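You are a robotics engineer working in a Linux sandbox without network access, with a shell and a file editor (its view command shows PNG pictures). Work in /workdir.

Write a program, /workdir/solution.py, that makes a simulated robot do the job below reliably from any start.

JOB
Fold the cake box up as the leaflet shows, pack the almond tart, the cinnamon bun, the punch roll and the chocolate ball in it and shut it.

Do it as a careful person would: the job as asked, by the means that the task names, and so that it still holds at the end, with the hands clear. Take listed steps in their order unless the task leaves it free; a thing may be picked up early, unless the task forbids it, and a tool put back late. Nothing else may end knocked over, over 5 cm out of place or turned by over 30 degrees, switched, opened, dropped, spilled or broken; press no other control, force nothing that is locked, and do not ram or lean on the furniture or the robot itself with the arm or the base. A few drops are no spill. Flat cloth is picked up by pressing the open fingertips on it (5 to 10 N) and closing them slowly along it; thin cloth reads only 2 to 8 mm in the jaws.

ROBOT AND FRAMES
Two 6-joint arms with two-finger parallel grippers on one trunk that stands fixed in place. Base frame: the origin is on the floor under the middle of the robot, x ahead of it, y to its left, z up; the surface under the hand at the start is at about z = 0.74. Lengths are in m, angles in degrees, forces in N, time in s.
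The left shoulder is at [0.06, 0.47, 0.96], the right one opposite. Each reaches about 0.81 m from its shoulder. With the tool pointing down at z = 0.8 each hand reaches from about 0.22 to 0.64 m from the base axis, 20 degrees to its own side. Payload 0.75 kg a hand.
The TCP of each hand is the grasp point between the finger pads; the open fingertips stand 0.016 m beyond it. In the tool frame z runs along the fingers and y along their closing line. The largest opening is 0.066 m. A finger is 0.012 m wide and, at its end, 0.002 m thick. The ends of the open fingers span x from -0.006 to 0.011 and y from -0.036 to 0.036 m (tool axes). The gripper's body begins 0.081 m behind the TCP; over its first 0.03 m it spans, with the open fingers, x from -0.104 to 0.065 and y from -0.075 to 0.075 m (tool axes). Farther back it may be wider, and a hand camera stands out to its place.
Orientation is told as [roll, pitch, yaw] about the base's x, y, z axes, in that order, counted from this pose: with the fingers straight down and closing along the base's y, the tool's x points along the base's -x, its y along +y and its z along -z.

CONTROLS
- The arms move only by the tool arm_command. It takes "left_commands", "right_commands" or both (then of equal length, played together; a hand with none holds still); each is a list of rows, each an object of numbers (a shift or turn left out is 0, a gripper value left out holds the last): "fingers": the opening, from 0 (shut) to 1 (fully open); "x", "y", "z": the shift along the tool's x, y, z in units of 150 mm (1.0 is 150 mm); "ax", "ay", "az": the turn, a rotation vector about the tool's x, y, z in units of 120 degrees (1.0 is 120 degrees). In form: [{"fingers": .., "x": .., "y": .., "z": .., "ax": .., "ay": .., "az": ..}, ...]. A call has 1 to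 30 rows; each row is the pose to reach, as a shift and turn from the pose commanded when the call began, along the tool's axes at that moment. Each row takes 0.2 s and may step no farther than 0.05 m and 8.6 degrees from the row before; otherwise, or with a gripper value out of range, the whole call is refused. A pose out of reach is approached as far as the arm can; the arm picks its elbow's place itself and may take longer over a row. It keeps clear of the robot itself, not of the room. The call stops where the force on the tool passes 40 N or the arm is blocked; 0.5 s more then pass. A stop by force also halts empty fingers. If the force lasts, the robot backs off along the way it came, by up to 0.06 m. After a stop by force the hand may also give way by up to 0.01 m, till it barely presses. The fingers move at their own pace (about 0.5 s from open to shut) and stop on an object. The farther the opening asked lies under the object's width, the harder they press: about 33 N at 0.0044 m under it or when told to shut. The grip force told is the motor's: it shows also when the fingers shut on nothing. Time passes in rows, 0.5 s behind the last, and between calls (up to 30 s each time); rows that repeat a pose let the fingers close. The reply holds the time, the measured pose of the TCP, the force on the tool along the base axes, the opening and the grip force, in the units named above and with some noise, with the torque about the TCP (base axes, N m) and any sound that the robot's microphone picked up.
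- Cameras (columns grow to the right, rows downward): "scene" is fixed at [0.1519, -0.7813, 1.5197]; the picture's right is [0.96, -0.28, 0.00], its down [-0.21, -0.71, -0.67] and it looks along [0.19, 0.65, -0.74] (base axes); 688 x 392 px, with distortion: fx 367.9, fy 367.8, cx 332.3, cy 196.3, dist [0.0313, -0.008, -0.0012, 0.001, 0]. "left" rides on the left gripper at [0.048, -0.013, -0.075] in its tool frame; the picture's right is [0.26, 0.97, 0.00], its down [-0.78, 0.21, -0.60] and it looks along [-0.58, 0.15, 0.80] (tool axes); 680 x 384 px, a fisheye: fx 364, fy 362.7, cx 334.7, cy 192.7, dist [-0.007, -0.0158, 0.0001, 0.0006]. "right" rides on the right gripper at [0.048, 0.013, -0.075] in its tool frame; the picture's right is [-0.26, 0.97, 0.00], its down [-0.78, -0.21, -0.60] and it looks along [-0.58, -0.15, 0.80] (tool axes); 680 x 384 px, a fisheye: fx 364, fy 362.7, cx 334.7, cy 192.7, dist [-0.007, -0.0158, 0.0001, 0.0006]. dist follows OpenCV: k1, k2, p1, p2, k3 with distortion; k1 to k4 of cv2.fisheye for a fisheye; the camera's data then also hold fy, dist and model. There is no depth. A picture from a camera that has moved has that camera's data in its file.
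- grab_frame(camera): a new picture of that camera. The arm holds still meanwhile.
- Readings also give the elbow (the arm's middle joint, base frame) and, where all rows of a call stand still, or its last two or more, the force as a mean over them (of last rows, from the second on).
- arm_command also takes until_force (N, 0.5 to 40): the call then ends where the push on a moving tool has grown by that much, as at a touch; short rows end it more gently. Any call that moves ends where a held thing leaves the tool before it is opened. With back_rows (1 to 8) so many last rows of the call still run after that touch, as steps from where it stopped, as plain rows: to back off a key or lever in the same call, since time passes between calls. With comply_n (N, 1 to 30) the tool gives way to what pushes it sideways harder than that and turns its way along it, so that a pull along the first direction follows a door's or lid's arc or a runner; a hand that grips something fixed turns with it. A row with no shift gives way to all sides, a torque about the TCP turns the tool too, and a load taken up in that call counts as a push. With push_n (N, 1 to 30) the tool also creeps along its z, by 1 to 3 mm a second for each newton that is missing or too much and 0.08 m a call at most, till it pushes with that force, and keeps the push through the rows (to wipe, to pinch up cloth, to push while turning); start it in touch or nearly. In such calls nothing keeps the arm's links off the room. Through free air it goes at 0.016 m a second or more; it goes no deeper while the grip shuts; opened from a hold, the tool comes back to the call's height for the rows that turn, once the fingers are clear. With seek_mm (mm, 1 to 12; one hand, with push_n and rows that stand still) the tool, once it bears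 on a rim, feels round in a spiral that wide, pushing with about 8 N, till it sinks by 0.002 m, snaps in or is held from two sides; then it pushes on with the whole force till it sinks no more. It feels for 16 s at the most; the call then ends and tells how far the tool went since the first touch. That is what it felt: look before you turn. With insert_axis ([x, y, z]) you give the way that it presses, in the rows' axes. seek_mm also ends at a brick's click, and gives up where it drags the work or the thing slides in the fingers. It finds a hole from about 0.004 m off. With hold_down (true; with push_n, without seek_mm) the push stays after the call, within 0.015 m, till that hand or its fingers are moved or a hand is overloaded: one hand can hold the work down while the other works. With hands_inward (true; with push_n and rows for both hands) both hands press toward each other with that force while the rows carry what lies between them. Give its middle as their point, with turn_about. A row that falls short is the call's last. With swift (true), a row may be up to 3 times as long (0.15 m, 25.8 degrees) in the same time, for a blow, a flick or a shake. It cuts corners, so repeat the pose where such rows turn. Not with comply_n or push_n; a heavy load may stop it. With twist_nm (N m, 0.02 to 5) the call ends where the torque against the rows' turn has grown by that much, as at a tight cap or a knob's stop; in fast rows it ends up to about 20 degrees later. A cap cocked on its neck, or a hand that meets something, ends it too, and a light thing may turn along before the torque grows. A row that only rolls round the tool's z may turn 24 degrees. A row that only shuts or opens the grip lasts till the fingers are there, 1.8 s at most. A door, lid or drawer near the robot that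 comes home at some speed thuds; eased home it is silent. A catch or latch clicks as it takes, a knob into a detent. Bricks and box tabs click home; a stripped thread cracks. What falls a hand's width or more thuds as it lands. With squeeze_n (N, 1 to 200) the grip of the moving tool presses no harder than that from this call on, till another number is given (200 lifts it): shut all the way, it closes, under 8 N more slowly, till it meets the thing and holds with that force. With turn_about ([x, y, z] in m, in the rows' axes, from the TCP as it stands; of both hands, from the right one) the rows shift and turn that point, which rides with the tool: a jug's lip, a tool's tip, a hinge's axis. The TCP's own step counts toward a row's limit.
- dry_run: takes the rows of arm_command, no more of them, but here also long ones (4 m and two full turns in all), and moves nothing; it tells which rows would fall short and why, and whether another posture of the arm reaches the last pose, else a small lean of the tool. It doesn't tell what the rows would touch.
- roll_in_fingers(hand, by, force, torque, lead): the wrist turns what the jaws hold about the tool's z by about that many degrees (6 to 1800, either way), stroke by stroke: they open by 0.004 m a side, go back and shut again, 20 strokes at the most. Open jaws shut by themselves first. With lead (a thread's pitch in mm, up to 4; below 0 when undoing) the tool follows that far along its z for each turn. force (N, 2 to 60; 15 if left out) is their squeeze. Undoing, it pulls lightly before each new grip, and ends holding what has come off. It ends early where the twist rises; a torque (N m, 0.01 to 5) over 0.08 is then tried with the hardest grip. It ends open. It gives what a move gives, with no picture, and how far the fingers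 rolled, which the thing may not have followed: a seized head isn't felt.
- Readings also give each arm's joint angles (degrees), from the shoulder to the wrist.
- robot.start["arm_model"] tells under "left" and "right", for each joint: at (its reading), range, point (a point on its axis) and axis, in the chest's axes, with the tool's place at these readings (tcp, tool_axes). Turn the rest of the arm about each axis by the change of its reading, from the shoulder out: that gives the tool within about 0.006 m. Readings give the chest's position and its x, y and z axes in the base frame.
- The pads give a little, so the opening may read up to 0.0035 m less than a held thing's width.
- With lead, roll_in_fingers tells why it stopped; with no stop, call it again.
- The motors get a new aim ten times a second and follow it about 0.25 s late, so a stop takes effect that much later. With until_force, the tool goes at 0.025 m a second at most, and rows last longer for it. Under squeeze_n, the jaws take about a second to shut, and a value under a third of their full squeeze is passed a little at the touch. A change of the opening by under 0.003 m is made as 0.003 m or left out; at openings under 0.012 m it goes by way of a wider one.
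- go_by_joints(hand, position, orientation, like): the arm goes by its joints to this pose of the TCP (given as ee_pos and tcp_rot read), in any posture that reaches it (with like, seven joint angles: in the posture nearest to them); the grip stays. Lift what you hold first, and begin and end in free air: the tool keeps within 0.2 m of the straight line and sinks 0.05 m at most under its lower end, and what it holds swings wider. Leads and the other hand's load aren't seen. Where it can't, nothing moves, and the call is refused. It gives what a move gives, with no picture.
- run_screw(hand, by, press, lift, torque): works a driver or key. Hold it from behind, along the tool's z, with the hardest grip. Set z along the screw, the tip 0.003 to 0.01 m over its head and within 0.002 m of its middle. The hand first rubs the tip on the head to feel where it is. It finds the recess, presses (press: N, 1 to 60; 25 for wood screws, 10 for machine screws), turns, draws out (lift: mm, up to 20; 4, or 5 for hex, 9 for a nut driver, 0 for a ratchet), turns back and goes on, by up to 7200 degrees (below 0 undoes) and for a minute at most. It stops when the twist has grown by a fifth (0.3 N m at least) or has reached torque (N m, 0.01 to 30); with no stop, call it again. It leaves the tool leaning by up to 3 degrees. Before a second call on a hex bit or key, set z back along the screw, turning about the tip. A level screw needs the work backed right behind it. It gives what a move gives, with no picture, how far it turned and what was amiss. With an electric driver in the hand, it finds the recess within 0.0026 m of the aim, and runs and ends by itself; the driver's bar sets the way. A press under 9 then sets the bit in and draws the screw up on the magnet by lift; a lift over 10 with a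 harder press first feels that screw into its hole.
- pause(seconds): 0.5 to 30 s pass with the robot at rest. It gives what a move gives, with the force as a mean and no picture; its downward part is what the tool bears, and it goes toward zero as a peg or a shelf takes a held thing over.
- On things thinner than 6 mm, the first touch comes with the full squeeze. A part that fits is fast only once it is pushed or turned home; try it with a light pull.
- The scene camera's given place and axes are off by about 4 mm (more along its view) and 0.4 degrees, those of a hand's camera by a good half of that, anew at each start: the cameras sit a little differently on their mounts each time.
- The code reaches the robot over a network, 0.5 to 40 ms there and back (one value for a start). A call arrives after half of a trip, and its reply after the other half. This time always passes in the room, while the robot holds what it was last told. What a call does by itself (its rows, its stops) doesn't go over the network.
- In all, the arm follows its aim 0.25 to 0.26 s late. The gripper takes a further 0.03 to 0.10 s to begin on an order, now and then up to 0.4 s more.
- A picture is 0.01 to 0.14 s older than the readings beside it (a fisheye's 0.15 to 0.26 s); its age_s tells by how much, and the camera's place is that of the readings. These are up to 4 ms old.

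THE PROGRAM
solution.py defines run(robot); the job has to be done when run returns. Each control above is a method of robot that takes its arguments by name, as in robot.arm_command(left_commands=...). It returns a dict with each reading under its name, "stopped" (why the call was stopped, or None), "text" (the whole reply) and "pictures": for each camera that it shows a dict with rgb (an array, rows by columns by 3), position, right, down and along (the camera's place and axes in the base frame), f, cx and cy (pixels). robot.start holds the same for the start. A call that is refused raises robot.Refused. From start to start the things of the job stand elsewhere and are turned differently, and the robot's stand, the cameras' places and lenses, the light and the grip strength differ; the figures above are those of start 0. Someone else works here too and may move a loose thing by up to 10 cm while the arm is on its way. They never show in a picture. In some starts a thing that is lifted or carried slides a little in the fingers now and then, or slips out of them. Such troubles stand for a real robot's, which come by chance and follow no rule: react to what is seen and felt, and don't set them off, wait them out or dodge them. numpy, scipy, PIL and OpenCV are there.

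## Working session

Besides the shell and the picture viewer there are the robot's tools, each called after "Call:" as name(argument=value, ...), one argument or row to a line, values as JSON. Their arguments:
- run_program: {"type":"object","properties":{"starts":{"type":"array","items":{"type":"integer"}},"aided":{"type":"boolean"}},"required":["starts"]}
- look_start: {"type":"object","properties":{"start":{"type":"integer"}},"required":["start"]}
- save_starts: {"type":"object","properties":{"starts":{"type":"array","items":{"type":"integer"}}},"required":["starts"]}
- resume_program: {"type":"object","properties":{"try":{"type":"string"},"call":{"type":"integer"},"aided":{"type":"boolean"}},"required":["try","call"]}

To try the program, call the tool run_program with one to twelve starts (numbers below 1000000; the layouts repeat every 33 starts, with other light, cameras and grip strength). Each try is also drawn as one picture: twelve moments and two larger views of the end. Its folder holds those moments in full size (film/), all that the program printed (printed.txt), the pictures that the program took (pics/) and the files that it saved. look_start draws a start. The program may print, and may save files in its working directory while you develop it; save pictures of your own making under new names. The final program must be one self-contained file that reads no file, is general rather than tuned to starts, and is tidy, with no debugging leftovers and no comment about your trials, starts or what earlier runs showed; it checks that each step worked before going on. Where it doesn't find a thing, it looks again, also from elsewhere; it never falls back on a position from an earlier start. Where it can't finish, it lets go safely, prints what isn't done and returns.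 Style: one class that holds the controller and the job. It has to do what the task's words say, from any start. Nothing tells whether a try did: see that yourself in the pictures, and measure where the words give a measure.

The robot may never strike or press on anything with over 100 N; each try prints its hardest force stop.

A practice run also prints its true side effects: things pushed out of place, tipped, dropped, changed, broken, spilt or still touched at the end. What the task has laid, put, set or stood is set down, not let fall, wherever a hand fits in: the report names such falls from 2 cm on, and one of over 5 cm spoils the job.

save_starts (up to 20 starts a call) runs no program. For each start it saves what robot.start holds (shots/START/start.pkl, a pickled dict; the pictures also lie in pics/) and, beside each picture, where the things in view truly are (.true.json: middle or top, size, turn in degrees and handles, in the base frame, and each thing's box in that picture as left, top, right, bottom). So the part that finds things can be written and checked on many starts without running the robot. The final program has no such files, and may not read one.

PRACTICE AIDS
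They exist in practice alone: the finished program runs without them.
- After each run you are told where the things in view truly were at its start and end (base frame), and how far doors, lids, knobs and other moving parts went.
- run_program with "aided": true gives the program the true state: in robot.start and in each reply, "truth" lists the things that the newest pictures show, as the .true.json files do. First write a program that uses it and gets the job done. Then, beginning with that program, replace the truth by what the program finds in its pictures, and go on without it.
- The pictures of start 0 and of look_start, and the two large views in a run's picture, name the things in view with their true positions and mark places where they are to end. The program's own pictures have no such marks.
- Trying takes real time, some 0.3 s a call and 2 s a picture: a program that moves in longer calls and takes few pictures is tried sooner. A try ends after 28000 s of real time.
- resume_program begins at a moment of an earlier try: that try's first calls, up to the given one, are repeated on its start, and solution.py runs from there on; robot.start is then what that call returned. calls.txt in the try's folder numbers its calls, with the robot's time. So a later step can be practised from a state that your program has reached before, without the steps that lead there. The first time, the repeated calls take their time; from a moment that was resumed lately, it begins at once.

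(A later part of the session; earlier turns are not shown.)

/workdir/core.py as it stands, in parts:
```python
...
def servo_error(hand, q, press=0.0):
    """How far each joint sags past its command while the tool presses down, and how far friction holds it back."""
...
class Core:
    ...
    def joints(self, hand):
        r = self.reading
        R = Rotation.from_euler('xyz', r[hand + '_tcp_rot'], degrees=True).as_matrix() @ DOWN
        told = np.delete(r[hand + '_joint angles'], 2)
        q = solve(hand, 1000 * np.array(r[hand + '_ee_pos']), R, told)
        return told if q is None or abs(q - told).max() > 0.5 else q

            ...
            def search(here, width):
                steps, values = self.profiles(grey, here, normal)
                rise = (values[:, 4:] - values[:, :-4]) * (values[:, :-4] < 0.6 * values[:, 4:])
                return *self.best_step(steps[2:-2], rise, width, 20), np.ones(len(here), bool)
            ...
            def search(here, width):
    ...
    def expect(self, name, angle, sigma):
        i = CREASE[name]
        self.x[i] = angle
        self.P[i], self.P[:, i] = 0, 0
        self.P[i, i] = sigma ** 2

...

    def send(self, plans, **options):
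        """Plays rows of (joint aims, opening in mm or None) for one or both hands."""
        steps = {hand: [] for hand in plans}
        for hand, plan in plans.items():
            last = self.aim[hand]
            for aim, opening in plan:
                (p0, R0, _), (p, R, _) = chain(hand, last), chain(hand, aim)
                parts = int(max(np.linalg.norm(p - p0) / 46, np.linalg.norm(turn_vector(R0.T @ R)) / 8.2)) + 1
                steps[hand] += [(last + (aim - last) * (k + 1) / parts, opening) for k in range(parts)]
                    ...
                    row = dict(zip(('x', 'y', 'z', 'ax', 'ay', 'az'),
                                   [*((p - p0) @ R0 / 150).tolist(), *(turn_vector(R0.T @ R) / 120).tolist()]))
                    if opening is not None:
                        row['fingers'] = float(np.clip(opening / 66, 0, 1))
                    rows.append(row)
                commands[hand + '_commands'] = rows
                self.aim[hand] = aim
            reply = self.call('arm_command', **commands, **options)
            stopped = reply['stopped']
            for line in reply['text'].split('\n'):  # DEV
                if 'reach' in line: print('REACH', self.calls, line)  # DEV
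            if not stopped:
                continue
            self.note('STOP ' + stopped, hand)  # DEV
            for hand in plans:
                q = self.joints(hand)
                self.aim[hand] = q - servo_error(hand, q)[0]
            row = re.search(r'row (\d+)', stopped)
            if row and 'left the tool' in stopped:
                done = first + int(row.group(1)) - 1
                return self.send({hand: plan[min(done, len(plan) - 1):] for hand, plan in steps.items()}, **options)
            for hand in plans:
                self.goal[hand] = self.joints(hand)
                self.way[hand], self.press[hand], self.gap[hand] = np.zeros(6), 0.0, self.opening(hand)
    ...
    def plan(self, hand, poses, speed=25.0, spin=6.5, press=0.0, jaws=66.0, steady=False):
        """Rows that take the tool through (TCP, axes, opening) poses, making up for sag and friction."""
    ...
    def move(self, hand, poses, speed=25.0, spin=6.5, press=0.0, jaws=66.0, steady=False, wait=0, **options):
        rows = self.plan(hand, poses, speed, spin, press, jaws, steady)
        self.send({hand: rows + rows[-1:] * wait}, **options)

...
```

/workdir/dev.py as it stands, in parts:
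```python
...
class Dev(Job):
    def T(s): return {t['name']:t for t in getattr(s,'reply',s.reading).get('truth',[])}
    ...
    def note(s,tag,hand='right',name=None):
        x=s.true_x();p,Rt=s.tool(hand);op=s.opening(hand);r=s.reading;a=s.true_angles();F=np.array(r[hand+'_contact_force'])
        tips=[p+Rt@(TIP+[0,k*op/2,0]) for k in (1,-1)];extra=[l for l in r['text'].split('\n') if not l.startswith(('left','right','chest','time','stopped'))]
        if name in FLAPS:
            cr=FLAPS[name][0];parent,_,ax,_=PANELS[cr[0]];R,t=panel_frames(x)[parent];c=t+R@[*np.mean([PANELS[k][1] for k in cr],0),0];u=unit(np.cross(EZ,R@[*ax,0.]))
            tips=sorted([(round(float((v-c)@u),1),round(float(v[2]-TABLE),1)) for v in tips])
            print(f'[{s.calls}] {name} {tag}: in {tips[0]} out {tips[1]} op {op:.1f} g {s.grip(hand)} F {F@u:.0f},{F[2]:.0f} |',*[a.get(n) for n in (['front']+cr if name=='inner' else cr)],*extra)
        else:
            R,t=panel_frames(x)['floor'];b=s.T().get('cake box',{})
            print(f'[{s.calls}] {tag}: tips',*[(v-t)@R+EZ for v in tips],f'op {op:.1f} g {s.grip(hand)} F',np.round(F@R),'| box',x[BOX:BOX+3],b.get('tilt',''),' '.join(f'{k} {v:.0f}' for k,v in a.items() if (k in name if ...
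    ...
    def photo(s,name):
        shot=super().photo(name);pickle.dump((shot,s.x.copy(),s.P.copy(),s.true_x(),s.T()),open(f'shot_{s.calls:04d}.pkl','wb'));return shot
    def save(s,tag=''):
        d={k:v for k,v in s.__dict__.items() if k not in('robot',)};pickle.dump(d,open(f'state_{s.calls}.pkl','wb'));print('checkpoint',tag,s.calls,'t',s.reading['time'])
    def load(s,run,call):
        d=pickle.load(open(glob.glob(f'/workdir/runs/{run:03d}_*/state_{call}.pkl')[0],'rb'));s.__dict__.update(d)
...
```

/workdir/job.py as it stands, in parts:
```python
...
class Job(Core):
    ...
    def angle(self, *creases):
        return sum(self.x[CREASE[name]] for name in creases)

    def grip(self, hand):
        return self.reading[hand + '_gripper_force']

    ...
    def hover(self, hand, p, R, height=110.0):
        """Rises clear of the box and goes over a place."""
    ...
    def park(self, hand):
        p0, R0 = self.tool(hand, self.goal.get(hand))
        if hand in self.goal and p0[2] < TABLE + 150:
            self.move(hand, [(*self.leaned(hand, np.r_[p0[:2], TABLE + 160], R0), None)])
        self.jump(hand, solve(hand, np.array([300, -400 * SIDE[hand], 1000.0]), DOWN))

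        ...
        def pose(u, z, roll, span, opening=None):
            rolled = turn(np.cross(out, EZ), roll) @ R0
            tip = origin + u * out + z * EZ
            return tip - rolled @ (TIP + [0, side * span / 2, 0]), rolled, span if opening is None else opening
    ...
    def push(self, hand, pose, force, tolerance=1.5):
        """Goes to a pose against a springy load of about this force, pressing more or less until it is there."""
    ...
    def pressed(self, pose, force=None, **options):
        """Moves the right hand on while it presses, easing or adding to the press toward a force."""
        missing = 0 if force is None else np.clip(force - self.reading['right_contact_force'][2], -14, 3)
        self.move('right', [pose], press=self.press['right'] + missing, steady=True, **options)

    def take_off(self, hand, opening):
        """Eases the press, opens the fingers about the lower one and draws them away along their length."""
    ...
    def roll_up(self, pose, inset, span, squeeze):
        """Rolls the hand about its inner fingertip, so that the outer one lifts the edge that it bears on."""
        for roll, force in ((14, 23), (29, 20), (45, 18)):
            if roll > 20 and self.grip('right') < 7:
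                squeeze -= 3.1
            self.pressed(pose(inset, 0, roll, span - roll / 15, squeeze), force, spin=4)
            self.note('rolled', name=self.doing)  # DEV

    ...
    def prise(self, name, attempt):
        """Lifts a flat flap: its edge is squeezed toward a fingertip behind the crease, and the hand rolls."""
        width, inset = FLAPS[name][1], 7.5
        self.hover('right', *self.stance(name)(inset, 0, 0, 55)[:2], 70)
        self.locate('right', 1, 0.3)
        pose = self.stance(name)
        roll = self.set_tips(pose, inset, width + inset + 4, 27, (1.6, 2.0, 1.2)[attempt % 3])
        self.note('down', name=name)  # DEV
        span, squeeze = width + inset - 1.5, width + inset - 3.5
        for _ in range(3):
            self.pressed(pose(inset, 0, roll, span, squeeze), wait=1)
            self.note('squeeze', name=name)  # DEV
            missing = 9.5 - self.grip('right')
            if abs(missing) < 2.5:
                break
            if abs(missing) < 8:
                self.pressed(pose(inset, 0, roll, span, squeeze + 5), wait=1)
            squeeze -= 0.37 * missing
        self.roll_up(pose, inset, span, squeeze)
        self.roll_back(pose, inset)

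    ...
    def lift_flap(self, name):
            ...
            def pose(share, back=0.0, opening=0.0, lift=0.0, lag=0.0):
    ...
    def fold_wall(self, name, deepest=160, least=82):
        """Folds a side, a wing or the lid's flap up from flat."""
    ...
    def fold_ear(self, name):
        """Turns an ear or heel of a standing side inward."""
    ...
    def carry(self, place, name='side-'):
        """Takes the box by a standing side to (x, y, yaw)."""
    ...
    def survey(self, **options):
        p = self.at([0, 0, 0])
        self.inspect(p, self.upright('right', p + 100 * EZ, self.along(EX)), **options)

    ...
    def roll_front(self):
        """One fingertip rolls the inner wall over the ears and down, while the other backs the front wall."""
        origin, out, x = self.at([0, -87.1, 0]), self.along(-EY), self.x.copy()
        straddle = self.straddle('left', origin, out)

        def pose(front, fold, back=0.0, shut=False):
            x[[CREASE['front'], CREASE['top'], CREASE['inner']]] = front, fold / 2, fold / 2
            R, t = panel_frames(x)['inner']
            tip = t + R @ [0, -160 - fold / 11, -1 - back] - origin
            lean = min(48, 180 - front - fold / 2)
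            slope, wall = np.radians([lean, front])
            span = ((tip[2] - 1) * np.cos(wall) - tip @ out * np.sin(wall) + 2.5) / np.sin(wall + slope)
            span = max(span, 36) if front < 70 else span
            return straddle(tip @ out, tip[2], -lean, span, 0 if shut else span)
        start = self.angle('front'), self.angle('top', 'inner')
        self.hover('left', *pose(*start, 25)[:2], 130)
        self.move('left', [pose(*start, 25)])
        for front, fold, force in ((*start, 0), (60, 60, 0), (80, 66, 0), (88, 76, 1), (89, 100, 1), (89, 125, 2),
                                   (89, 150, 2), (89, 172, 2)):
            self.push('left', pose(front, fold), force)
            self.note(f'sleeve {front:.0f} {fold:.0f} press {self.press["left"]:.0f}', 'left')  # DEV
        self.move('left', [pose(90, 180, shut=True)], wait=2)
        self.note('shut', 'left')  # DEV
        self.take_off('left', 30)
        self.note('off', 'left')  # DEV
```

```bash
cd /workdir && python3 - <<'E'
s=open('core.py').read()
a=s.index("            stopped = reply['stopped']")
b=s.index("            for hand in plans:\n                self.goal[hand] = self.joints")
s=s[:a]+'''            stopped = reply['stopped'] or ''.join(re.findall('out of reach.*', reply['text']))
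            if not stopped:
                continue
            self.note('STOP ' + stopped[:150], hand)  # DEV
            for hand in plans:
                q = self.joints(hand)
                self.aim[hand] = q - servo_error(hand, q)[0]
            # When card slips in the jaws or they let go of it, the robot drops its command: it is given again.
            row = re.search(r'row (\\d+)', stopped)
            if row and again and ('left the tool' in stopped or 'short by 0.0 m' in stopped):
                done = first + int(row.group(1)) - 1
                rest = {hand: plan[min(done, len(plan) - 1):] for hand, plan in steps.items()}
                return self.send(rest, again - 1, **options)
'''+s[b:]
s=s.replace("def send(self, plans, **options):","def send(self, plans, again=2, **options):")
open('core.py','w').write(s)
s=open('job.py').read()
s=s.replace("""        for roll, force in ((14, 23), (29, 20), (45, 18)):
            if roll > 20 and self.grip('right') < 7:
""","""        for roll, force in ((14, 24), (26, 23), (36, 22), (45, 22)):
            if roll > 20 and self.grip('right') < 5:
""")
s=s.replace("""            missing = 9.5 - self.grip('right')
            if abs(missing) < 2.5:
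                break
            if abs(missing) < 8:
                self.pressed(pose(inset, 0, roll, span, squeeze + 5), wait=1)
            squeeze -= 0.37 * missing
""","""            missing = 10.5 - self.grip('right')
            if abs(missing) < 4.5:
                break
            squeeze -= np.sign(missing) * max(3.1, 0.37 * abs(missing))
""")
s=s.replace("def pose(front, fold, back=0.0, shut=False):","def pose(front, fold, depth, back=0.0, shut=False):")
s=s.replace("tip = t + R @ [0, -160 - fold / 11, -1 - back] - origin","tip = t + R @ [0, -143.9 - depth, -1 - back] - origin")
a=s.index("        start = self.angle('front'), self.angle('top', 'inner')")
s=s[:a]+'''        start = self.angle('front'), self.angle('top', 'inner'), 21
        self.hover('left', *pose(*start, 25)[:2], 130)
        self.move('left', [pose(*start, 25)])
        for step in (start, (60, 60, 22), (80, 66, 23), (88, 76, 24), (89, 100, 26), (89, 125, 28), (89, 150, 30), (89, 165, 26), (90, 178, 21)):
            self.push('left', pose(*step), 0 if step[1] > 160 or step[1] < 70 else 3)
            self.note(f'sleeve {step} press {self.press["left"]:.0f}', 'left')  # DEV
        self.move('left', [pose(90, 180, 21, shut=True)], wait=2)
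        self.note('shut', 'left')  # DEV
        self.move('left', [pose(90, 180, 25, shut=True)], wait=2, press=15)
        self.note('down', 'left')  # DEV
        self.take_off('left', 30)
        self.note('off', 'left')  # DEV
'''
open('job.py','w').write(s)
s=open('dev.py').read()
s=s.replace("'time','stopped'","'time','stop'")
open('dev.py','w').write(s)
E
cat > solution.py <<'E'
import sys;sys.path.insert(0,'/workdir')
from dev import *
def run(robot):
    s=Dev(robot);s.load(47,429);s.quiet=('heel+','heel-')
    s.expect('front',36,3);s.expect('top',21,3);s.expect('inner',21,3)
    s.roll_front();s.photo('scene');s.photo('left');s.save()
E
```

```text
(no output)
```

Call:
resume_program(
  try="047_start28",
  call=429,
  aided=true,
)

```text
start 28: the program ran to its end; ended at 553 s after 24 calls; force stops 1, the hardest at 44 N; side effects: cake box is still touched; picture: runs/048_start28/film.png
truly, at the start (base frame, m): cake box middle [0.349, -0.249, 0.741], turned 167.0 degrees; almond tart middle [0.412, 0.036, 0.752], turned 81.0 degrees; cake box inside top [0.349, -0.25, 0.742], turned 167.0 degrees; cinnamon bun middle [0.583, 0.078, 0.753], turned -101.0 degrees; punch roll middle [0.266, 0.167, 0.752], turned 53.0 degrees; chocolate ball middle [0.298, 0.084, 0.756], turned -142.0 degrees; cake box right side middle [0.242, -0.225, 0.741], turned to -0.0 degrees (shut 90.0, open 0.0); cake box front wall middle [0.374, -0.138, 0.741], turned to -0.0 degrees (shut 90.0, open 0.0); cake box back wall middle [0.324, -0.359, 0.741], turned to -0.0 degrees (shut 90.0, open 0.0); cake box left side middle [0.456, -0.273, 0.741], turned to -0.0 degrees (shut 90.0, open 0.0); cake box right front ear middle [0.267, -0.113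, 0.741], turned to -0.0 degrees (shut 90.0, open 0.0); cake box inner wall middle [0.386, -0.083, 0.741], turned to -0.0 degrees (shut 90.0, open 0.0); cake box wall top middle [0.38, -0.111, 0.741], turned to -0.0 degrees (shut 90.0, open 0.0); cake box right back ear middle [0.218, -0.334, 0.741], turned to 0.0 degrees (shut 90.0, open 0.0); cake box left front ear middle [0.481, -0.162, 0.741], turned to -0.0 degrees (shut 90.0, open 0.0); cake box left back ear middle [0.431, -0.382, 0.741], turned to 0.0 degrees (shut 90.0, open 0.0)
truly, at the end (base frame, m): cake box middle [0.335, -0.134, 0.741], turned -180.0 degrees; almond tart middle [0.412, 0.042, 0.752], turned 77.0 degrees; cake box inside top [0.335, -0.135, 0.742], turned -180.0 degrees; cinnamon bun middle [0.583, 0.078, 0.753], turned -101.0 degrees; punch roll middle [0.266, 0.167, 0.752], turned 53.0 degrees; chocolate ball middle [0.298, 0.084, 0.756], turned -142.0 degrees; cake box inner wall middle [0.335, -0.039, 0.795], turned to 59.4 degrees (shut 90.0, open 0.0); cake box back wall middle [0.335, -0.247, 0.741], turned to 0.0 degrees (shut 90.0, open 0.0); cake box wall top middle [0.335, -0.015, 0.784], turned to 49.5 degrees (shut 90.0, open 0.0); cake box left side middle [0.419, -0.134, 0.767], turned to 88.8 degrees (shut 90.0, open 0.0); cake box right side middle [0.251, -0.134, 0.767], turned to 88.8 degrees (shut 90.0, open 0.0); cake box front wall middle [0.335, -0.031, 0.761], turned to 51.0 degrees (shut 90.0, open 0.0); cake box left front ear middle [0.39, -0.048, 0.767], turned to 86.9 degrees (shut 90.0, open 0.0); cake box right front ear middle [0.28, -0.048, 0.767], turned to 86.9 degrees (shut 90.0, open 0.0); cake box left back ear middle [0.429, -0.245, 0.767],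 turned to -19.7 degrees (shut 90.0, open 0.0); cake box right back ear middle [0.235, -0.241, 0.766], turned to -36.7 degrees (shut 90.0, open 0.0)
truly, parts that move: cake box right side turns from 90 (shut) to 0 (open) degrees: -0 at the start, -0 to 89.2 on the way, 88.8 at the end; cake box front wall turns from 90 (shut) to 0 (open) degrees: -0 at the start, -0.3 to 90 on the way, 51 at the end; cake box back wall turns from 90 (shut) to 0 (open) degrees: -0 at the start, -0.2 to 0.2 on the way, 0 at the end; cake box left side turns from 90 (shut) to 0 (open) degrees: -0 at the start, -0 to 91.6 on the way, 88.8 at the end; cake box right front ear turns from 90 (shut) to 0 (open) degrees: -0 at the start, -0 to 91.6 on the way, 86.9 at the end; cake box inner wall turns from 90 (shut) to 0 (open) degrees: -0 at the start, -1.2 to 106.2 on the way, 59.4 at the end; cake box wall top turns from 90 (shut) to 0 (open) degrees: -0 at the start, -1.1 to 89.7 on the way, 49.5 at the end; cake box right back ear turns from 90 (shut) to 0 (open) degrees: 0 at the start, -36.9 to 0 on the way, -36.7 at the end
[433] sleeve (np.float64(36.0), np.float64(42.0), 21) press 0: tips [   0.7 -162.4   29.7] [   0.6 -138.4   56.4] op 35.9 g 0.1 F [ 5. -5.  3.] | box [ 335.3 -135.1  179.9] 0 front 36 top 28 inner 16 side+ 85 side- 80 ear+ 82 ear- 76
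[434] sleeve (60, 60, 22) press 0: tips [  -0.3 -127.8   42.9] [  -0.4 -103.7   69.5] op 35.9 g 0.1 F [ 3. -5.  4.] | box [ 335.3 -135.   179.9] 0 front 59 top 40 inner 26 side+ 84 side- 80 ear+ 85 ear- 82
[435] sleeve (80, 66, 23) press 0: tips [ -0.3 -98.7  45.2] [ -0.3 -76.7  69.6] op 32.9 g 0.3 F [ 5. -7.  3.] | box [ 335.3 -135.   179.9] 0 front 77 top 45 inner 30 side+ 84 side- 80 ear+ 88 ear- 87
[436] sleeve (88, 76, 24) press 3: tips [ -0.4 -92.5  34.3] [ -0.8 -64.9  65. ] op 41.3 g 1.0 F [ 3. -7.  6.] | box [ 335.3 -135.   179.9] 0 front 83 top 47 inner 37 side+ 84 side- 81 ear+ 89 ear- 94
[437] sleeve (89, 100, 26) press 3: tips [ -1.5 -90.3  26.9] [ -1.5 -59.5  53.9] op 41.0 g 0.3 F [ 3. -7.  5.] | box [ 335.2 -135.   180. ] 0 front 89 top 54 inner 47 side+ 85 side- 86 ear+ 92 ear- 97
[438] sleeve (89, 125, 28) press 3: tips [ -0.8 -90.   25.1] [ -0.8 -59.   42. ] op 35.4 g 0.2 F [ 2. -3.  4.] | box [ 335.3 -135.   179.9] 0 front 89 top 68 inner 55 side+ 88 side- 88 ear+ 90 ear- 90
[441] sleeve (89, 150, 30) press 6: tips [  0.5 -89.8  22.8] [  0.4 -68.7  28.8] op 21.9 g 0.9 F [ 3. -5.  4.] | box [ 335.4 -135.1  179.8] 0 front 88 top 85 inner 67 side+ 89 side- 89 ear+ 90 ear- 90
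[443] sleeve (89, 165, 26) press -1: tips [  0.7 -89.4  25.6] [  0.7 -76.3  27.5] op 13.2 g 2.4 F [  5. -12.  -0.] | box [ 335.2 -135.   180. ] 0 front 89 top 90 inner 77 side+ 89 side- 89 ear+ 90 ear- 90
[447] sleeve (90, 178, 21) press -10: tips [  0.8 -89.3  30.3] [  0.8 -79.6  30.4] op 9.7 g 2.8 F [  6. -11.  -3.] | box [ 334.8 -134.1  180. ] 0 front 89 top 77 inner 96 side+ 89 side- 89 ear+ 90 ear- 90
[448] shut: tips [  1.  -88.1  30.6] [  1.  -82.7  30.6] op 5.4 g 29.4 F [  9. -16.   0.] | box [ 335.1 -134.3  179.9] 0 front 90 top 74 inner 106 side+ 89 side- 89 ear+ 90 ear- 90
[449] down: tips [  1.  -88.   30.5] [  1.  -82.6  30.5] op 5.4 g 29.1 F [-0. -1. 13.] | box [ 335.1 -134.3  179.9] 0 front 90 top 74 inner 106 side+ 89 side- 89 ear+ 90 ear- 90
[450] off: tips [  1.5 -98.8 107. ] [  1.5 -68.4 109.7] op 30.5 g 0.0 F [-8. 14. -1.] | box [ 335.2 -134.   180. ] 0 front 51 top 50 inner 59 side+ 89 side- 89 ear+ 87 ear- 87
checkpoint  453 t 553.0
```

```bash
cd /workdir && python3 - <<'E'
s=open('job.py').read()
a=s.index("        self.move('left', [pose(90, 180, 21, shut=True)], wait=2)")
b=s.index("        self.take_off('left', 30)\n        self.note('off', 'left')  # DEV\n",a)
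s=s[:a]+'''        self.move('left', [pose(90, 180, 15, shut=True)], wait=2, squeeze_n=18)
        self.note('shut', 'left')  # DEV
        for depth, force in ((17, 12), (19, 20), (21, 26), (23, 30)):
            self.move('left', [pose(90, 180, depth, shut=True)], wait=1, press=force)
            self.note('down', 'left')  # DEV
'''+s[b:]
s=s.replace("(89, 150, 30), (89, 165, 26), (90, 178, 21)):","(89, 150, 28), (89, 165, 23), (90, 178, 17)):")
s=s.replace("self.note(f'sleeve {step} press","self.note(f'sleeve {step[1]:.0f} press")
open('job.py','w').write(s)
E
```

```text
(no output)
```

Call:
resume_program(
  try="047_start28",
  call=429,
  aided=true,
)

```text
start 28: the program ran to its end; ended at 551 s after 23 calls; force stops 0; side effects: none; picture: runs/049_start28/film.png
truly, at the start (base frame, m): cake box middle [0.349, -0.249, 0.741], turned 167.0 degrees; almond tart middle [0.412, 0.036, 0.752], turned 81.0 degrees; cake box inside top [0.349, -0.25, 0.742], turned 167.0 degrees; cinnamon bun middle [0.583, 0.078, 0.753], turned -101.0 degrees; punch roll middle [0.266, 0.167, 0.752], turned 53.0 degrees; chocolate ball middle [0.298, 0.084, 0.756], turned -142.0 degrees; cake box right side middle [0.242, -0.225, 0.741], turned to -0.0 degrees (shut 90.0, open 0.0); cake box front wall middle [0.374, -0.138, 0.741], turned to -0.0 degrees (shut 90.0, open 0.0); cake box back wall middle [0.324, -0.359, 0.741], turned to -0.0 degrees (shut 90.0, open 0.0); cake box left side middle [0.456, -0.273, 0.741], turned to -0.0 degrees (shut 90.0, open 0.0); cake box right front ear middle [0.267, -0.113, 0.741], turned to -0.0 degrees (shut 90.0, open 0.0); cake box inner wall middle [0.386, -0.083, 0.741], turned to -0.0 degrees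 (shut 90.0, open 0.0); cake box wall top middle [0.38, -0.111, 0.741], turned to -0.0 degrees (shut 90.0, open 0.0); cake box right back ear middle [0.218, -0.334, 0.741], turned to 0.0 degrees (shut 90.0, open 0.0); cake box left front ear middle [0.481, -0.162, 0.741], turned to -0.0 degrees (shut 90.0, open 0.0); cake box left back ear middle [0.431, -0.382, 0.741], turned to 0.0 degrees (shut 90.0, open 0.0)
truly, at the end (base frame, m): cake box middle [0.334, -0.127, 0.741], turned -180.0 degrees; almond tart middle [0.412, 0.042, 0.752], turned 77.0 degrees; cake box inside top [0.334, -0.129, 0.742], turned -180.0 degrees; cinnamon bun middle [0.583, 0.078, 0.753], turned -101.0 degrees; punch roll middle [0.266, 0.167, 0.752], turned 53.0 degrees; chocolate ball middle [0.298, 0.084, 0.756], turned -142.0 degrees; cake box wall top middle [0.334, -0.042, 0.793], turned to 85.5 degrees (shut 90.0, open 0.0); cake box back wall middle [0.334, -0.241, 0.741], turned to -0.0 degrees (shut 90.0, open 0.0); cake box inner wall middle [0.334, -0.045, 0.768], turned to 93.7 degrees (shut 90.0, open 0.0); cake box front wall middle [0.334, -0.04, 0.767], turned to 89.5 degrees (shut 90.0, open 0.0); cake box left side middle [0.418, -0.127, 0.767], turned to 89.1 degrees (shut 90.0, open 0.0); cake box right side middle [0.25, -0.128, 0.767], turned to 89.1 degrees (shut 90.0, open 0.0); cake box left front ear middle [0.388, -0.042, 0.767], turned to 89.6 degrees (shut 90.0, open 0.0); cake box right front ear middle [0.279, -0.043, 0.767], turned to 89.6 degrees (shut 90.0, open 0.0); cake box left back ear middle [0.428, -0.238, 0.767], turned to -19.7 degrees (shut 90.0, open 0.0); cake box right back ear middle [0.234, -0.235, 0.766], turned to -36.7 degrees (shut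 90.0, open 0.0)
truly, parts that move: cake box right side turns from 90 (shut) to 0 (open) degrees: -0 at the start, -0 to 89.1 on the way, 89.1 at the end; cake box front wall turns from 90 (shut) to 0 (open) degrees: -0 at the start, -0 to 90.1 on the way, 89.5 at the end; cake box back wall turns from 90 (shut) to 0 (open) degrees: -0 at the start, -0.1 to 0.1 on the way, -0 at the end; cake box left side turns from 90 (shut) to 0 (open) degrees: -0 at the start, -0 to 89.1 on the way, 89.1 at the end; cake box right front ear turns from 90 (shut) to 0 (open) degrees: -0 at the start, -0 to 92.2 on the way, 89.6 at the end; cake box inner wall turns from 90 (shut) to 0 (open) degrees: -0 at the start, -0 to 106.8 on the way, 93.7 at the end; cake box wall top turns from 90 (shut) to 0 (open) degrees: -0 at the start, -0 to 87.7 on the way, 85.5 at the end; cake box right back ear turns from 90 (shut) to 0 (open) degrees: 0 at the start, -36.7 to 0 on the way, -36.7 at the end
.3  34.5] [ -0.5 -64.6  65.1] op 41.3 g 0.8 F [ 2. -7.  4.] | box [ 335.3 -135.   179.9] 0 front 84 top 48 inner 36 side+ 84 side- 81 ear+ 89 ear- 95
[437] sleeve 100 press 3: tips [ -1.3 -90.2  27.4] [ -1.3 -59.3  54.4] op 41.0 g 0.4 F [ 4. -6.  5.] | box [ 335.2 -135.   180. ] 0 front 89 top 54 inner 47 side+ 85 side- 86 ear+ 92 ear- 99
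[438] sleeve 125 press 3: tips [  0.2 -90.5  24. ] [  0.2 -60.   40.4] op 34.6 g 0.2 F [ 3. -6.  3.] | box [ 335.4 -135.   179.8] 0 front 87 top 69 inner 58 side+ 88 side- 88 ear+ 89 ear- 89
[439] sleeve 150 press 3: tips [  0.2 -89.7  26. ] [  0.2 -69.   32.1] op 21.6 g 0.6 F [ 4. -9.  2.] | box [ 335.4 -135.1  179.8] 0 front 88 top 81 inner 69 side+ 89 side- 89 ear+ 90 ear- 90
[440] sleeve 165 press 0: tips [  1.3 -89.4  29.9] [  1.2 -75.8  32. ] op 13.8 g 1.4 F [  6. -11.  -0.] | box [ 335.4 -135.   179.8] 0 front 89 top 84 inner 80 side+ 89 side- 89 ear+ 90 ear- 90
[442] STOP stopped in row 1 (left hand): the held thing left the tool; the commanded pose is now the measured one: tips [  0.9 -89.   34.7] [  0.9 -80.9  34.8] op 8.1 g 0.2 F [ 1. -1.  1.] | box [ 334.8 -134.1  180. ] 0 front 90 top 73 inner 106 side+ 89 side- 89 ear+ 90 ear- 90
[443] sleeve 178 press -3: tips [  0.9 -89.2  34.9] [  0.9 -81.1  35. ] op 8.1 g 0.2 F [  8. -17.   2.] | box [ 334.8 -134.6  179.8] 0 front 90 top 73 inner 106 side+ 89 side- 89 ear+ 90 ear- 90
[444] shut: tips [  0.5 -88.9  35.6] [  0.5 -83.2  35.5] op 5.7 g 16.3 F [ 4. -8.  1.] | box [ 334.8 -135.   180. ] 0 front 90 top 73 inner 107 side+ 89 side- 89 ear+ 90 ear- 90
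[445] down: tips [  0.3 -88.9  35. ] [  0.3 -83.2  35. ] op 5.7 g 16.4 F [-6.  9. 11.] | box [ 334.8 -135.   180. ] 0 front 90 top 74 inner 106 side+ 89 side- 89 ear+ 90 ear- 90
[446] down: tips [  0.3 -88.9  35. ] [  0.3 -83.2  35. ] op 5.7 g 16.0 F [ 3. -6. 15.] | box [ 334.8 -135.1  180. ] 0 front 90 top 74 inner 106 side+ 89 side- 89 ear+ 90 ear- 90
[447] down: tips [  0.4 -88.5  33.1] [  0.4 -82.6  33.1] op 5.9 g 16.6 F [-4.  9. 21.] | box [ 334.8 -135.   180. ] 0 front 90 top 88 inner 93 side+ 89 side- 89 ear+ 90 ear- 90 heard: click, click
[448] down: tips [  0.3 -88.7  29.7] [  0.3 -82.5  29.7] op 6.2 g 17.6 F [ 3. -6. 22.] | box [ 334.8 -135.   180. ] 0 front 90 top 88 inner 93 side+ 89 side- 89 ear+ 90 ear- 90
[449] off: tips [ -0.7 -92.3 103. ] [ -0.6 -62.4 105.5] op 30.0 g 0.1 F [-9. 15. -2.] | box [ 333.9 -127.4  180.1] 0 front 90 top 86 inner 94 side+ 89 side- 89 ear+ 90 ear- 90
checkpoint  452 t 551.1
```

```bash
cd /workdir && cat > solution.py <<'E'
import sys;sys.path.insert(0,'/workdir')
from dev import *
def run(robot):
    s=Dev(robot);s.load(49,452);s.quiet=('front','top','inner','ear+','ear-')
    print({k:v for k,v in s.T().get('cake box',{}).items()})
    for k in ('front','top','inner','ear+','ear-','side+','side-'): s.expect(k,89.5,0.5)
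    s.park('left');s.take_off('right',66)
    s.survey(shift=8)
    s.carry(np.array([390,-130,180.]));s.save()
    s.fold_ear('heel+');s.fold_ear('heel-');s.save()
    s.lift_flap('wing+');s.save()
    s.lift_flap('wing-');s.save()
    s.fold_wall('flap');s.photo('scene');s.save()
E
```

```text
(no output)
```

Call:
resume_program(
  try="049_start28",
  call=452,
  aided=true,
)

```text
start 28: the program crashed; ended at 742 s after 147 calls; force stops 0; side effects: none; picture: runs/050_start28/film.png
truly, at the start (base frame, m): cake box middle [0.349, -0.249, 0.741], turned 167.0 degrees; almond tart middle [0.412, 0.036, 0.752], turned 81.0 degrees; cake box inside top [0.349, -0.25, 0.742], turned 167.0 degrees; cinnamon bun middle [0.583, 0.078, 0.753], turned -101.0 degrees; punch roll middle [0.266, 0.167, 0.752], turned 53.0 degrees; chocolate ball middle [0.298, 0.084, 0.756], turned -142.0 degrees; cake box right side middle [0.242, -0.225, 0.741], turned to -0.0 degrees (shut 90.0, open 0.0); cake box front wall middle [0.374, -0.138, 0.741], turned to -0.0 degrees (shut 90.0, open 0.0); cake box back wall middle [0.324, -0.359, 0.741], turned to -0.0 degrees (shut 90.0, open 0.0); cake box left side middle [0.456, -0.273, 0.741], turned to -0.0 degrees (shut 90.0, open 0.0); cake box right front ear middle [0.267, -0.113, 0.741], turned to -0.0 degrees (shut 90.0, open 0.0); cake box inner wall middle [0.386, -0.083, 0.741], turned to -0.0 degrees (shut 90.0, open 0.0); cake box wall top middle [0.38, -0.111, 0.741], turned to -0.0 degrees (shut 90.0, open 0.0); cake box right back ear middle [0.218, -0.334, 0.741], turned to 0.0 degrees (shut 90.0, open 0.0); cake box left front ear middle [0.481, -0.162, 0.741], turned to -0.0 degrees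 (shut 90.0, open 0.0); cake box left back ear middle [0.431, -0.382, 0.741], turned to 0.0 degrees (shut 90.0, open 0.0)
truly, at the end (base frame, m): cake box middle [0.444, -0.099, 0.741], turned 148.0 degrees; almond tart middle [0.419, 0.05, 0.752], turned 94.0 degrees; cake box inside top [0.444, -0.1, 0.742], turned 148.0 degrees; cinnamon bun middle [0.583, 0.078, 0.753], turned -101.0 degrees; punch roll middle [0.266, 0.167, 0.752], turned 53.0 degrees; chocolate ball middle [0.298, 0.084, 0.756], turned -142.0 degrees; cake box right lid wing middle [0.239, -0.238, 0.741], turned to 0.5 degrees (shut 90.0, open 0.0); cake box lid middle [0.327, -0.288, 0.741], turned to -0.0 degrees (shut 90.0, open 0.0); cake box right back ear middle [0.303, -0.136, 0.766], turned to -36.7 degrees (shut 90.0, open 0.0); cake box lid flap middle [0.271, -0.377, 0.741], turned to 0.0 degrees (shut 90.0, open 0.0); cake box back wall middle [0.385, -0.195, 0.741], turned to -0.0 degrees (shut 90.0, open 0.0); cake box left back ear middle [0.445, -0.203, 0.766], turned to 81.3 degrees (shut 90.0, open 0.0); cake box left lid wing middle [0.41, -0.344, 0.741], turned to 0.2 degrees (shut 90.0, open 0.0); cake box right side middle [0.373, -0.054, 0.767], turned to 89.1 degrees (shut 90.0, open 0.0); cake box left side middle [0.515, -0.142, 0.767], turned to 91.5 degrees (shut 90.0, open 0.0); cake box right front ear middle [0.443, 0.002, 0.767], turned to 89.6 degrees (shut 90.0, open 0.0)
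truly, parts that move: cake box right side turns from 90 (shut) to 0 (open) degrees: -0 at the start, -0 to 89.1 on the way, 89.1 at the end; cake box front wall turns from 90 (shut) to 0 (open) degrees: -0 at the start, -0 to 90.1 on the way, 89.5 at the end; cake box back wall turns from 90 (shut) to 0 (open) degrees: -0 at the start, -0.1 to 0.8 on the way, -0 at the end; cake box left side turns from 90 (shut) to 0 (open) degrees: -0 at the start, -0 to 91.5 on the way, 91.5 at the end; cake box right front ear turns from 90 (shut) to 0 (open) degrees: -0 at the start, -0 to 92.2 on the way, 89.6 at the end; cake box inner wall turns from 90 (shut) to 0 (open) degrees: -0 at the start, -0 to 106.8 on the way, 93.7 at the end; cake box wall top turns from 90 (shut) to 0 (open) degrees: -0 at the start, -0 to 87.7 on the way, 85.5 at the end; cake box right back ear turns from 90 (shut) to 0 (open) degrees: 0 at the start, -36.7 to 0 on the way, -36.7 at the end
] STOP out of reach, approached as far as the arm can: row 1 (row 1: the arm would meet the robot's body; short by 0.008 m and 0.0 degrees): tips [130.8 236.3  48.1] [ 69.8 236.8  48.3] op 61.0 g 0.1 F [-1. -1.  3.] | box [444.4 -98.7 148.1] 0 side+ 89 side- 92 heel+ -37 heel- 81
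[578] see right 0.85 box [446.5 -97.9 148. ] err [ 2.   0.7 -0.1] {'top': (90, 86), 'heel+': (67, -37), 'wing+': (3, 0), 'heel-': (74, 81)} [132.0, 116.0, 32.0, 67.0, 79.0, 95.0, 82.0]
[581] see right 0.65 box [445.7 -98.5 148. ] err [ 1.2  0.2 -0.1] {'heel+': (67, -37), 'heel-': (74, 81)} 
[582] STOP out of reach, approached as far as the arm can: row 1 (row 1: the arm would meet the robot's body; short by 0.008 m and 0.0 degrees): tips [129.8 237.1  47.3] [ 68.8 237.5  47.6] op 61.0 g 0.1 F [-1. -1.  2.] | box [444.4 -98.7 148.1] 0 side+ 89 side- 92 heel+ -37 heel- 81
[586] see right 0.86 box [446.4 -97.6 148.1] err [ 1.9  1.  -0.1] {'top': (90, 86), 'heel+': (67, -37), 'wing+': (2, 0), 'heel-': (74, 81)} [156.0, 144.0, 80.0, 104.0, 100.0, 108.0, 84.0]
[589] see right 0.63 box [446.1 -97.9 148. ] err [ 1.7  0.7 -0.1] {'heel+': (67, -37), 'heel-': (74, 81)} 
[590] STOP out of reach, approached as far as the arm can: row 1 (row 1: the arm would meet the robot's body; short by 0.007 m and 0.0 degrees): tips [129.8 236.   48.2] [ 68.8 236.5  48.3] op 61.0 g 0.0 F [-1. -0.  3.] | box [444.4 -98.7 148.1] 0 side+ 89 side- 92 heel+ -37 heel- 81
[594] see right 0.86 box [446.1 -97.1 148.1] err [ 1.6  1.4 -0. ] {'top': (90, 86), 'heel+': (67, -37), 'wing+': (3, 0), 'heel-': (74, 81)} [157.0, 154.0, 70.0, 91.0, 99.0, 115.0, 103.0]
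[597] see right 0.63 box [445.4 -97.7 148.2] err [1. 1. 0.] {'heel+': (67, -37), 'heel-': (74, 81)} 
[598] STOP out of reach, approached as far as the arm can: row 1 (row 1: the arm would meet the robot's body; short by 0.008 m and 0.0 degrees): tips [129.7 236.2  47.9] [ 68.7 236.3  48.2] op 61.0 g 0.0 F [-1.  0.  3.] | box [444.4 -98.7 148.1] 0 side+ 89 side- 92 heel+ -37 heel- 81
Traceback (most recent call last):
  File "solution.py", line 11, in run
    s.lift_flap('wing+');s.save()
    ~~~~~~~~~~~^^^^^^^^^
  File "/workdir/job.py", line 311, in lift_flap
    raise Trouble(f'the {name} does not come up')
core.Trouble: the wing+ does not come up
```

```bash
cd /workdir && cut -c1-260 runs/050_start28/printed.txt | head -36
```

```text
{'name': 'cake box', 'centre': [0.334, -0.127, 0.741], 'size': [0.167, 0.174, 0.002], 'yaw': -180.0, 'tilt': 0, 'foot_top_z': [0.74, 0.742]}
[459] see right 0.83 box [ 333.2 -132.9  180.6] err [-0.4 -5.5  0.3] {'top': (90, 86), 'inner': (90, 94), 'heel-': (-25, -20)} 
[464] pinched: tips [-83.1   4.4  40.4] [-83.9   4.4  40.5] op 0.8 g 29.5 F [-7. -6. -2.] | box [ 336.7 -125.1  180.8] 1 side+ 89 side- 89 heel+ -37 heel- -20
[465] carried: tips [-83.2   3.7  37.2] [-84.    3.7  37.2] op 0.8 g 29.3 F [5. 3. 4.] | box [ 387.2 -126.9  180. ] 0 side+ 89 side- 90 heel+ -37 heel- -20
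[470] see right 0.91 box [ 386.7 -131.6  180.4] err [-0.5 -4.7  0.4] {'top': (90, 86), 'inner': (90, 94), 'heel-': (-25, -20)} 
checkpoint  470 t 573.9
[473] see right 0.94 box [ 387.2 -126.   179.9] err [ 0.1  0.8 -0.1] {'top': (90, 86), 'inner': (90, 94), 'heel+': (57, -37), 'heel-': (-23, -20)} [291.0, 271.0, 294.0, 297.0, 292.0]
[478] pinched: tips [ 55.4 104.9  36. ] [ 55.4 104.9  36. ] op 0.0 g 22.9 F [-2. -3. -4.] | box [ 387.2 -126.8  180. ] 0 side+ 89 side- 90 heel+ -37 heel- -20
[483] see right 0.97 box [ 387.3 -126.   179.9] err [ 0.3  0.9 -0.1] {'top': (90, 86), 'inner': (90, 94), 'heel+': (67, -37)} [322.0, 330.0, 331.0, 333.0, 333.0]
[486] see right 0.99 box [ 386.7 -125.3  180.2] err [-0.5  1.6  0.2] {'top': (90, 86), 'inner': (90, 94), 'heel+': (67, -37), 'heel-': (-20, -20)} [243.0, 243.0, 159.0, 175.0, 188.0]
[489] pinched: tips [-92.3 117.9  37. ] [-93.3 117.6  37. ] op 1.1 g 23.3 F [-1. -2.  2.] | box [ 385.9 -126.6  179.9] 0 side+ 89 side- 90 heel+ -37 heel- -16
[490] bent: tips [-58.   59.8  36.3] [-57.2  60.6  36.3] op 1.1 g 23.2 F [3. 8. 6.] | box [ 436.5 -101.2  152.9] 0 side+ 89 side- 92 heel+ -37 heel- 135
[496] see right 0.12 box [ 385.2 -127.8  183.6] err [-50.6 -27.3  30.9] {'top': (90, 86), 'inner': (90, 94), 'heel+': (67, -37), 'heel-': (18, 59)} [-192.0, -202.0, -142.0, -164.0, -159.0]
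[499] see right 0.89 box [ 434.2 -101.5  152.4] err [-1.7 -1.1 -0.3] {'top': (90, 86), 'heel+': (67, -37), 'heel-': (-1, 59)} [-158.0, -144.0, -170.0, -155.0, -169.0]
[504] pinched: tips [-83.1 122.1  37.4] [-83.1 122.1  37.4] op 0.0 g 22.5 F [3. 5. 2.] | box [ 435.8 -100.6  152.7] 0 side+ 89 side- 92 heel+ -37 heel- 59
[509] see right 0.94 box [434.  -98.4 153.2] err [-1.8  2.1  0.6] {'top': (90, 86), 'inner': (90, 94), 'heel+': (67, -37), 'heel-': (60, 59)} [118.0, 122.0, 162.0, 183.0, 170.0]
[512] pinched: tips [-50.7 102.6  35.4] [-51.1 103.3  35.4] op 0.8 g 29.4 F [-0.  0.  3.] | box [435.6 -99.6 153.2] 0 side+ 89 side- 92 heel+ -37 heel- 60
[513] bent: tips [-67.8  50.6  35.9] [-67.1  50.9  35.9] op 0.8 g 29.7 F [4. 8. 4.] | box [444.  -98.9 148.2] 0 side+ 89 side- 92 heel+ -37 heel- 157
[519] see right 0.88 box [443.9 -96.8 148.3] err [-0.6  1.8  0.3] {'top': (90, 86), 'inner': (90, 94), 'heel+': (67, -37), 'heel-': (74, 81)} [132.0, 128.0, 156.0, 156.0, 178.0]
checkpoint  519 t 643.1
[522] see right 0.75 box [446.2 -98.6 147.9] err [ 1.7 -0.  -0.2] {'top': (90, 86), 'heel+': (67, -37), 'wing+': (3, 0), 'heel-': (74, 81)} 
[525] see right 0.66 box [445.4 -98.8 148. ] err [ 1.  -0.1 -0.1] {'heel+': (67, -37), 'heel-': (74, 81)} 
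[526] STOP out of reach, approached as far as the arm can: row 1 (row 1: the arm would meet the robot's body; short by 0.008 m and 0.0 degrees): tips [130.5 236.6  48.8] [ 69.5 237.3  48.8] op 61.0 g 0.0 F [-0. -0.  3.] | box [444.4 -98.7 148.1] 0 side+ 89 sid
[530] see right 0.76 box [446.3 -98.1 148. ] err [ 1.8  0.4 -0.2] {'top': (90, 86), 'heel+': (67, -37), 'wing+': (3, 0), 'heel-': (74, 81)} [84.0, 84.0, 32.0, 70.0, 70.0, 70.0, 44.0]
[533] see right 0.62 box [445.5 -98.3 148. ] err [ 1.1  0.4 -0.1] {'heel+': (67, -37), 'heel-': (74, 81)} 
[534] STOP out of reach, approached as far as the arm can: row 1 (row 1: the arm would meet the robot's body; short by 0.008 m and 0.0 degrees): tips [129.5 236.   48. ] [ 68.5 236.1  48.3] op 61.0 g 0.1 F [-1. -1.  3.] | box [444.4 -98.7 148.1] 0 side+ 89 sid
[538] see right 0.74 box [446.3 -98.5 148. ] err [ 1.7  0.1 -0.2] {'top': (90, 86), 'heel+': (67, -37), 'wing+': (3, 0), 'heel-': (74, 81)} [88.0, 72.0, 12.0, 62.0, 66.0, 64.0, 34.0]
[541] see right 0.64 box [445.5 -98.7 148.1] err [ 1.  -0.  -0.1] {'heel+': (67, -37), 'heel-': (74, 81)} 
[542] STOP out of reach, approached as far as the arm can: row 1 (row 1: the arm would meet the robot's body; short by 0.007 m and 0.0 degrees): tips [129.4 236.5  47.2] [ 68.4 237.   47.5] op 61.0 g 0.0 F [-1.  0.  2.] | box [444.4 -98.7 148.1] 0 side+ 89 sid
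[546] see right 0.84 box [446.4 -97.9 148. ] err [ 1.9  0.6 -0.1] {'top': (90, 86), 'heel+': (67, -37), 'wing+': (3, 0), 'heel-': (74, 81)} [110.0, 84.0, 24.0, 72.0, 88.0, 72.0, 44.0]
[549] see right 0.64 box [445.5 -98.1 148.1] err [ 1.1  0.6 -0.1] {'heel+': (67, -37), 'heel-': (74, 81)} 
[550] STOP out of reach, approached as far as the arm can: row 1 (row 1: the arm would meet the robot's body; short by 0.008 m and 0.0 degrees): tips [129.7 236.6  48.2] [ 68.7 236.9  48.6] op 61.0 g 0.2 F [-1. -0.  3.] | box [444.4 -98.7 148.1] 0 side+ 89 sid
[554] see right 0.85 box [445.9 -97.8 148. ] err [ 1.4  0.7 -0.1] {'top': (90, 86), 'heel+': (67, -37), 'wing+': (3, 0), 'heel-': (74, 81)} [110.0, 94.0, 30.0, 68.0, 68.0, 71.0, 62.0]
[557] see right 0.62 box [445.4 -98.3 148.1] err [ 1.   0.3 -0.1] {'heel+': (67, -37), 'heel-': (74, 81)} 
[558] STOP out of reach, approached as far as the arm can: row 1 (row 1: the arm would meet the robot's body; short by 0.009 m and 1.0 degrees): tips [130.6 236.5  48.8] [ 69.6 236.9  49.2] op 61.0 g 0.0 F [-2.  0.  3.] | box [444.4 -98.7 148.1] 0 side+ 89 sid
[562] see right 0.85 box [446.4 -97.5 148. ] err [ 1.9  1.  -0.1] {'top': (90, 86), 'heel+': (67, -37), 'wing+': (3, 0), 'heel-': (74, 81)} [122.0, 98.0, 40.0, 80.0, 81.0, 82.0, 70.0]
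```

```bash
cd /workdir && python3 mont.py 50 fit 3 0.42 0:9
```

```text
(no output)
```

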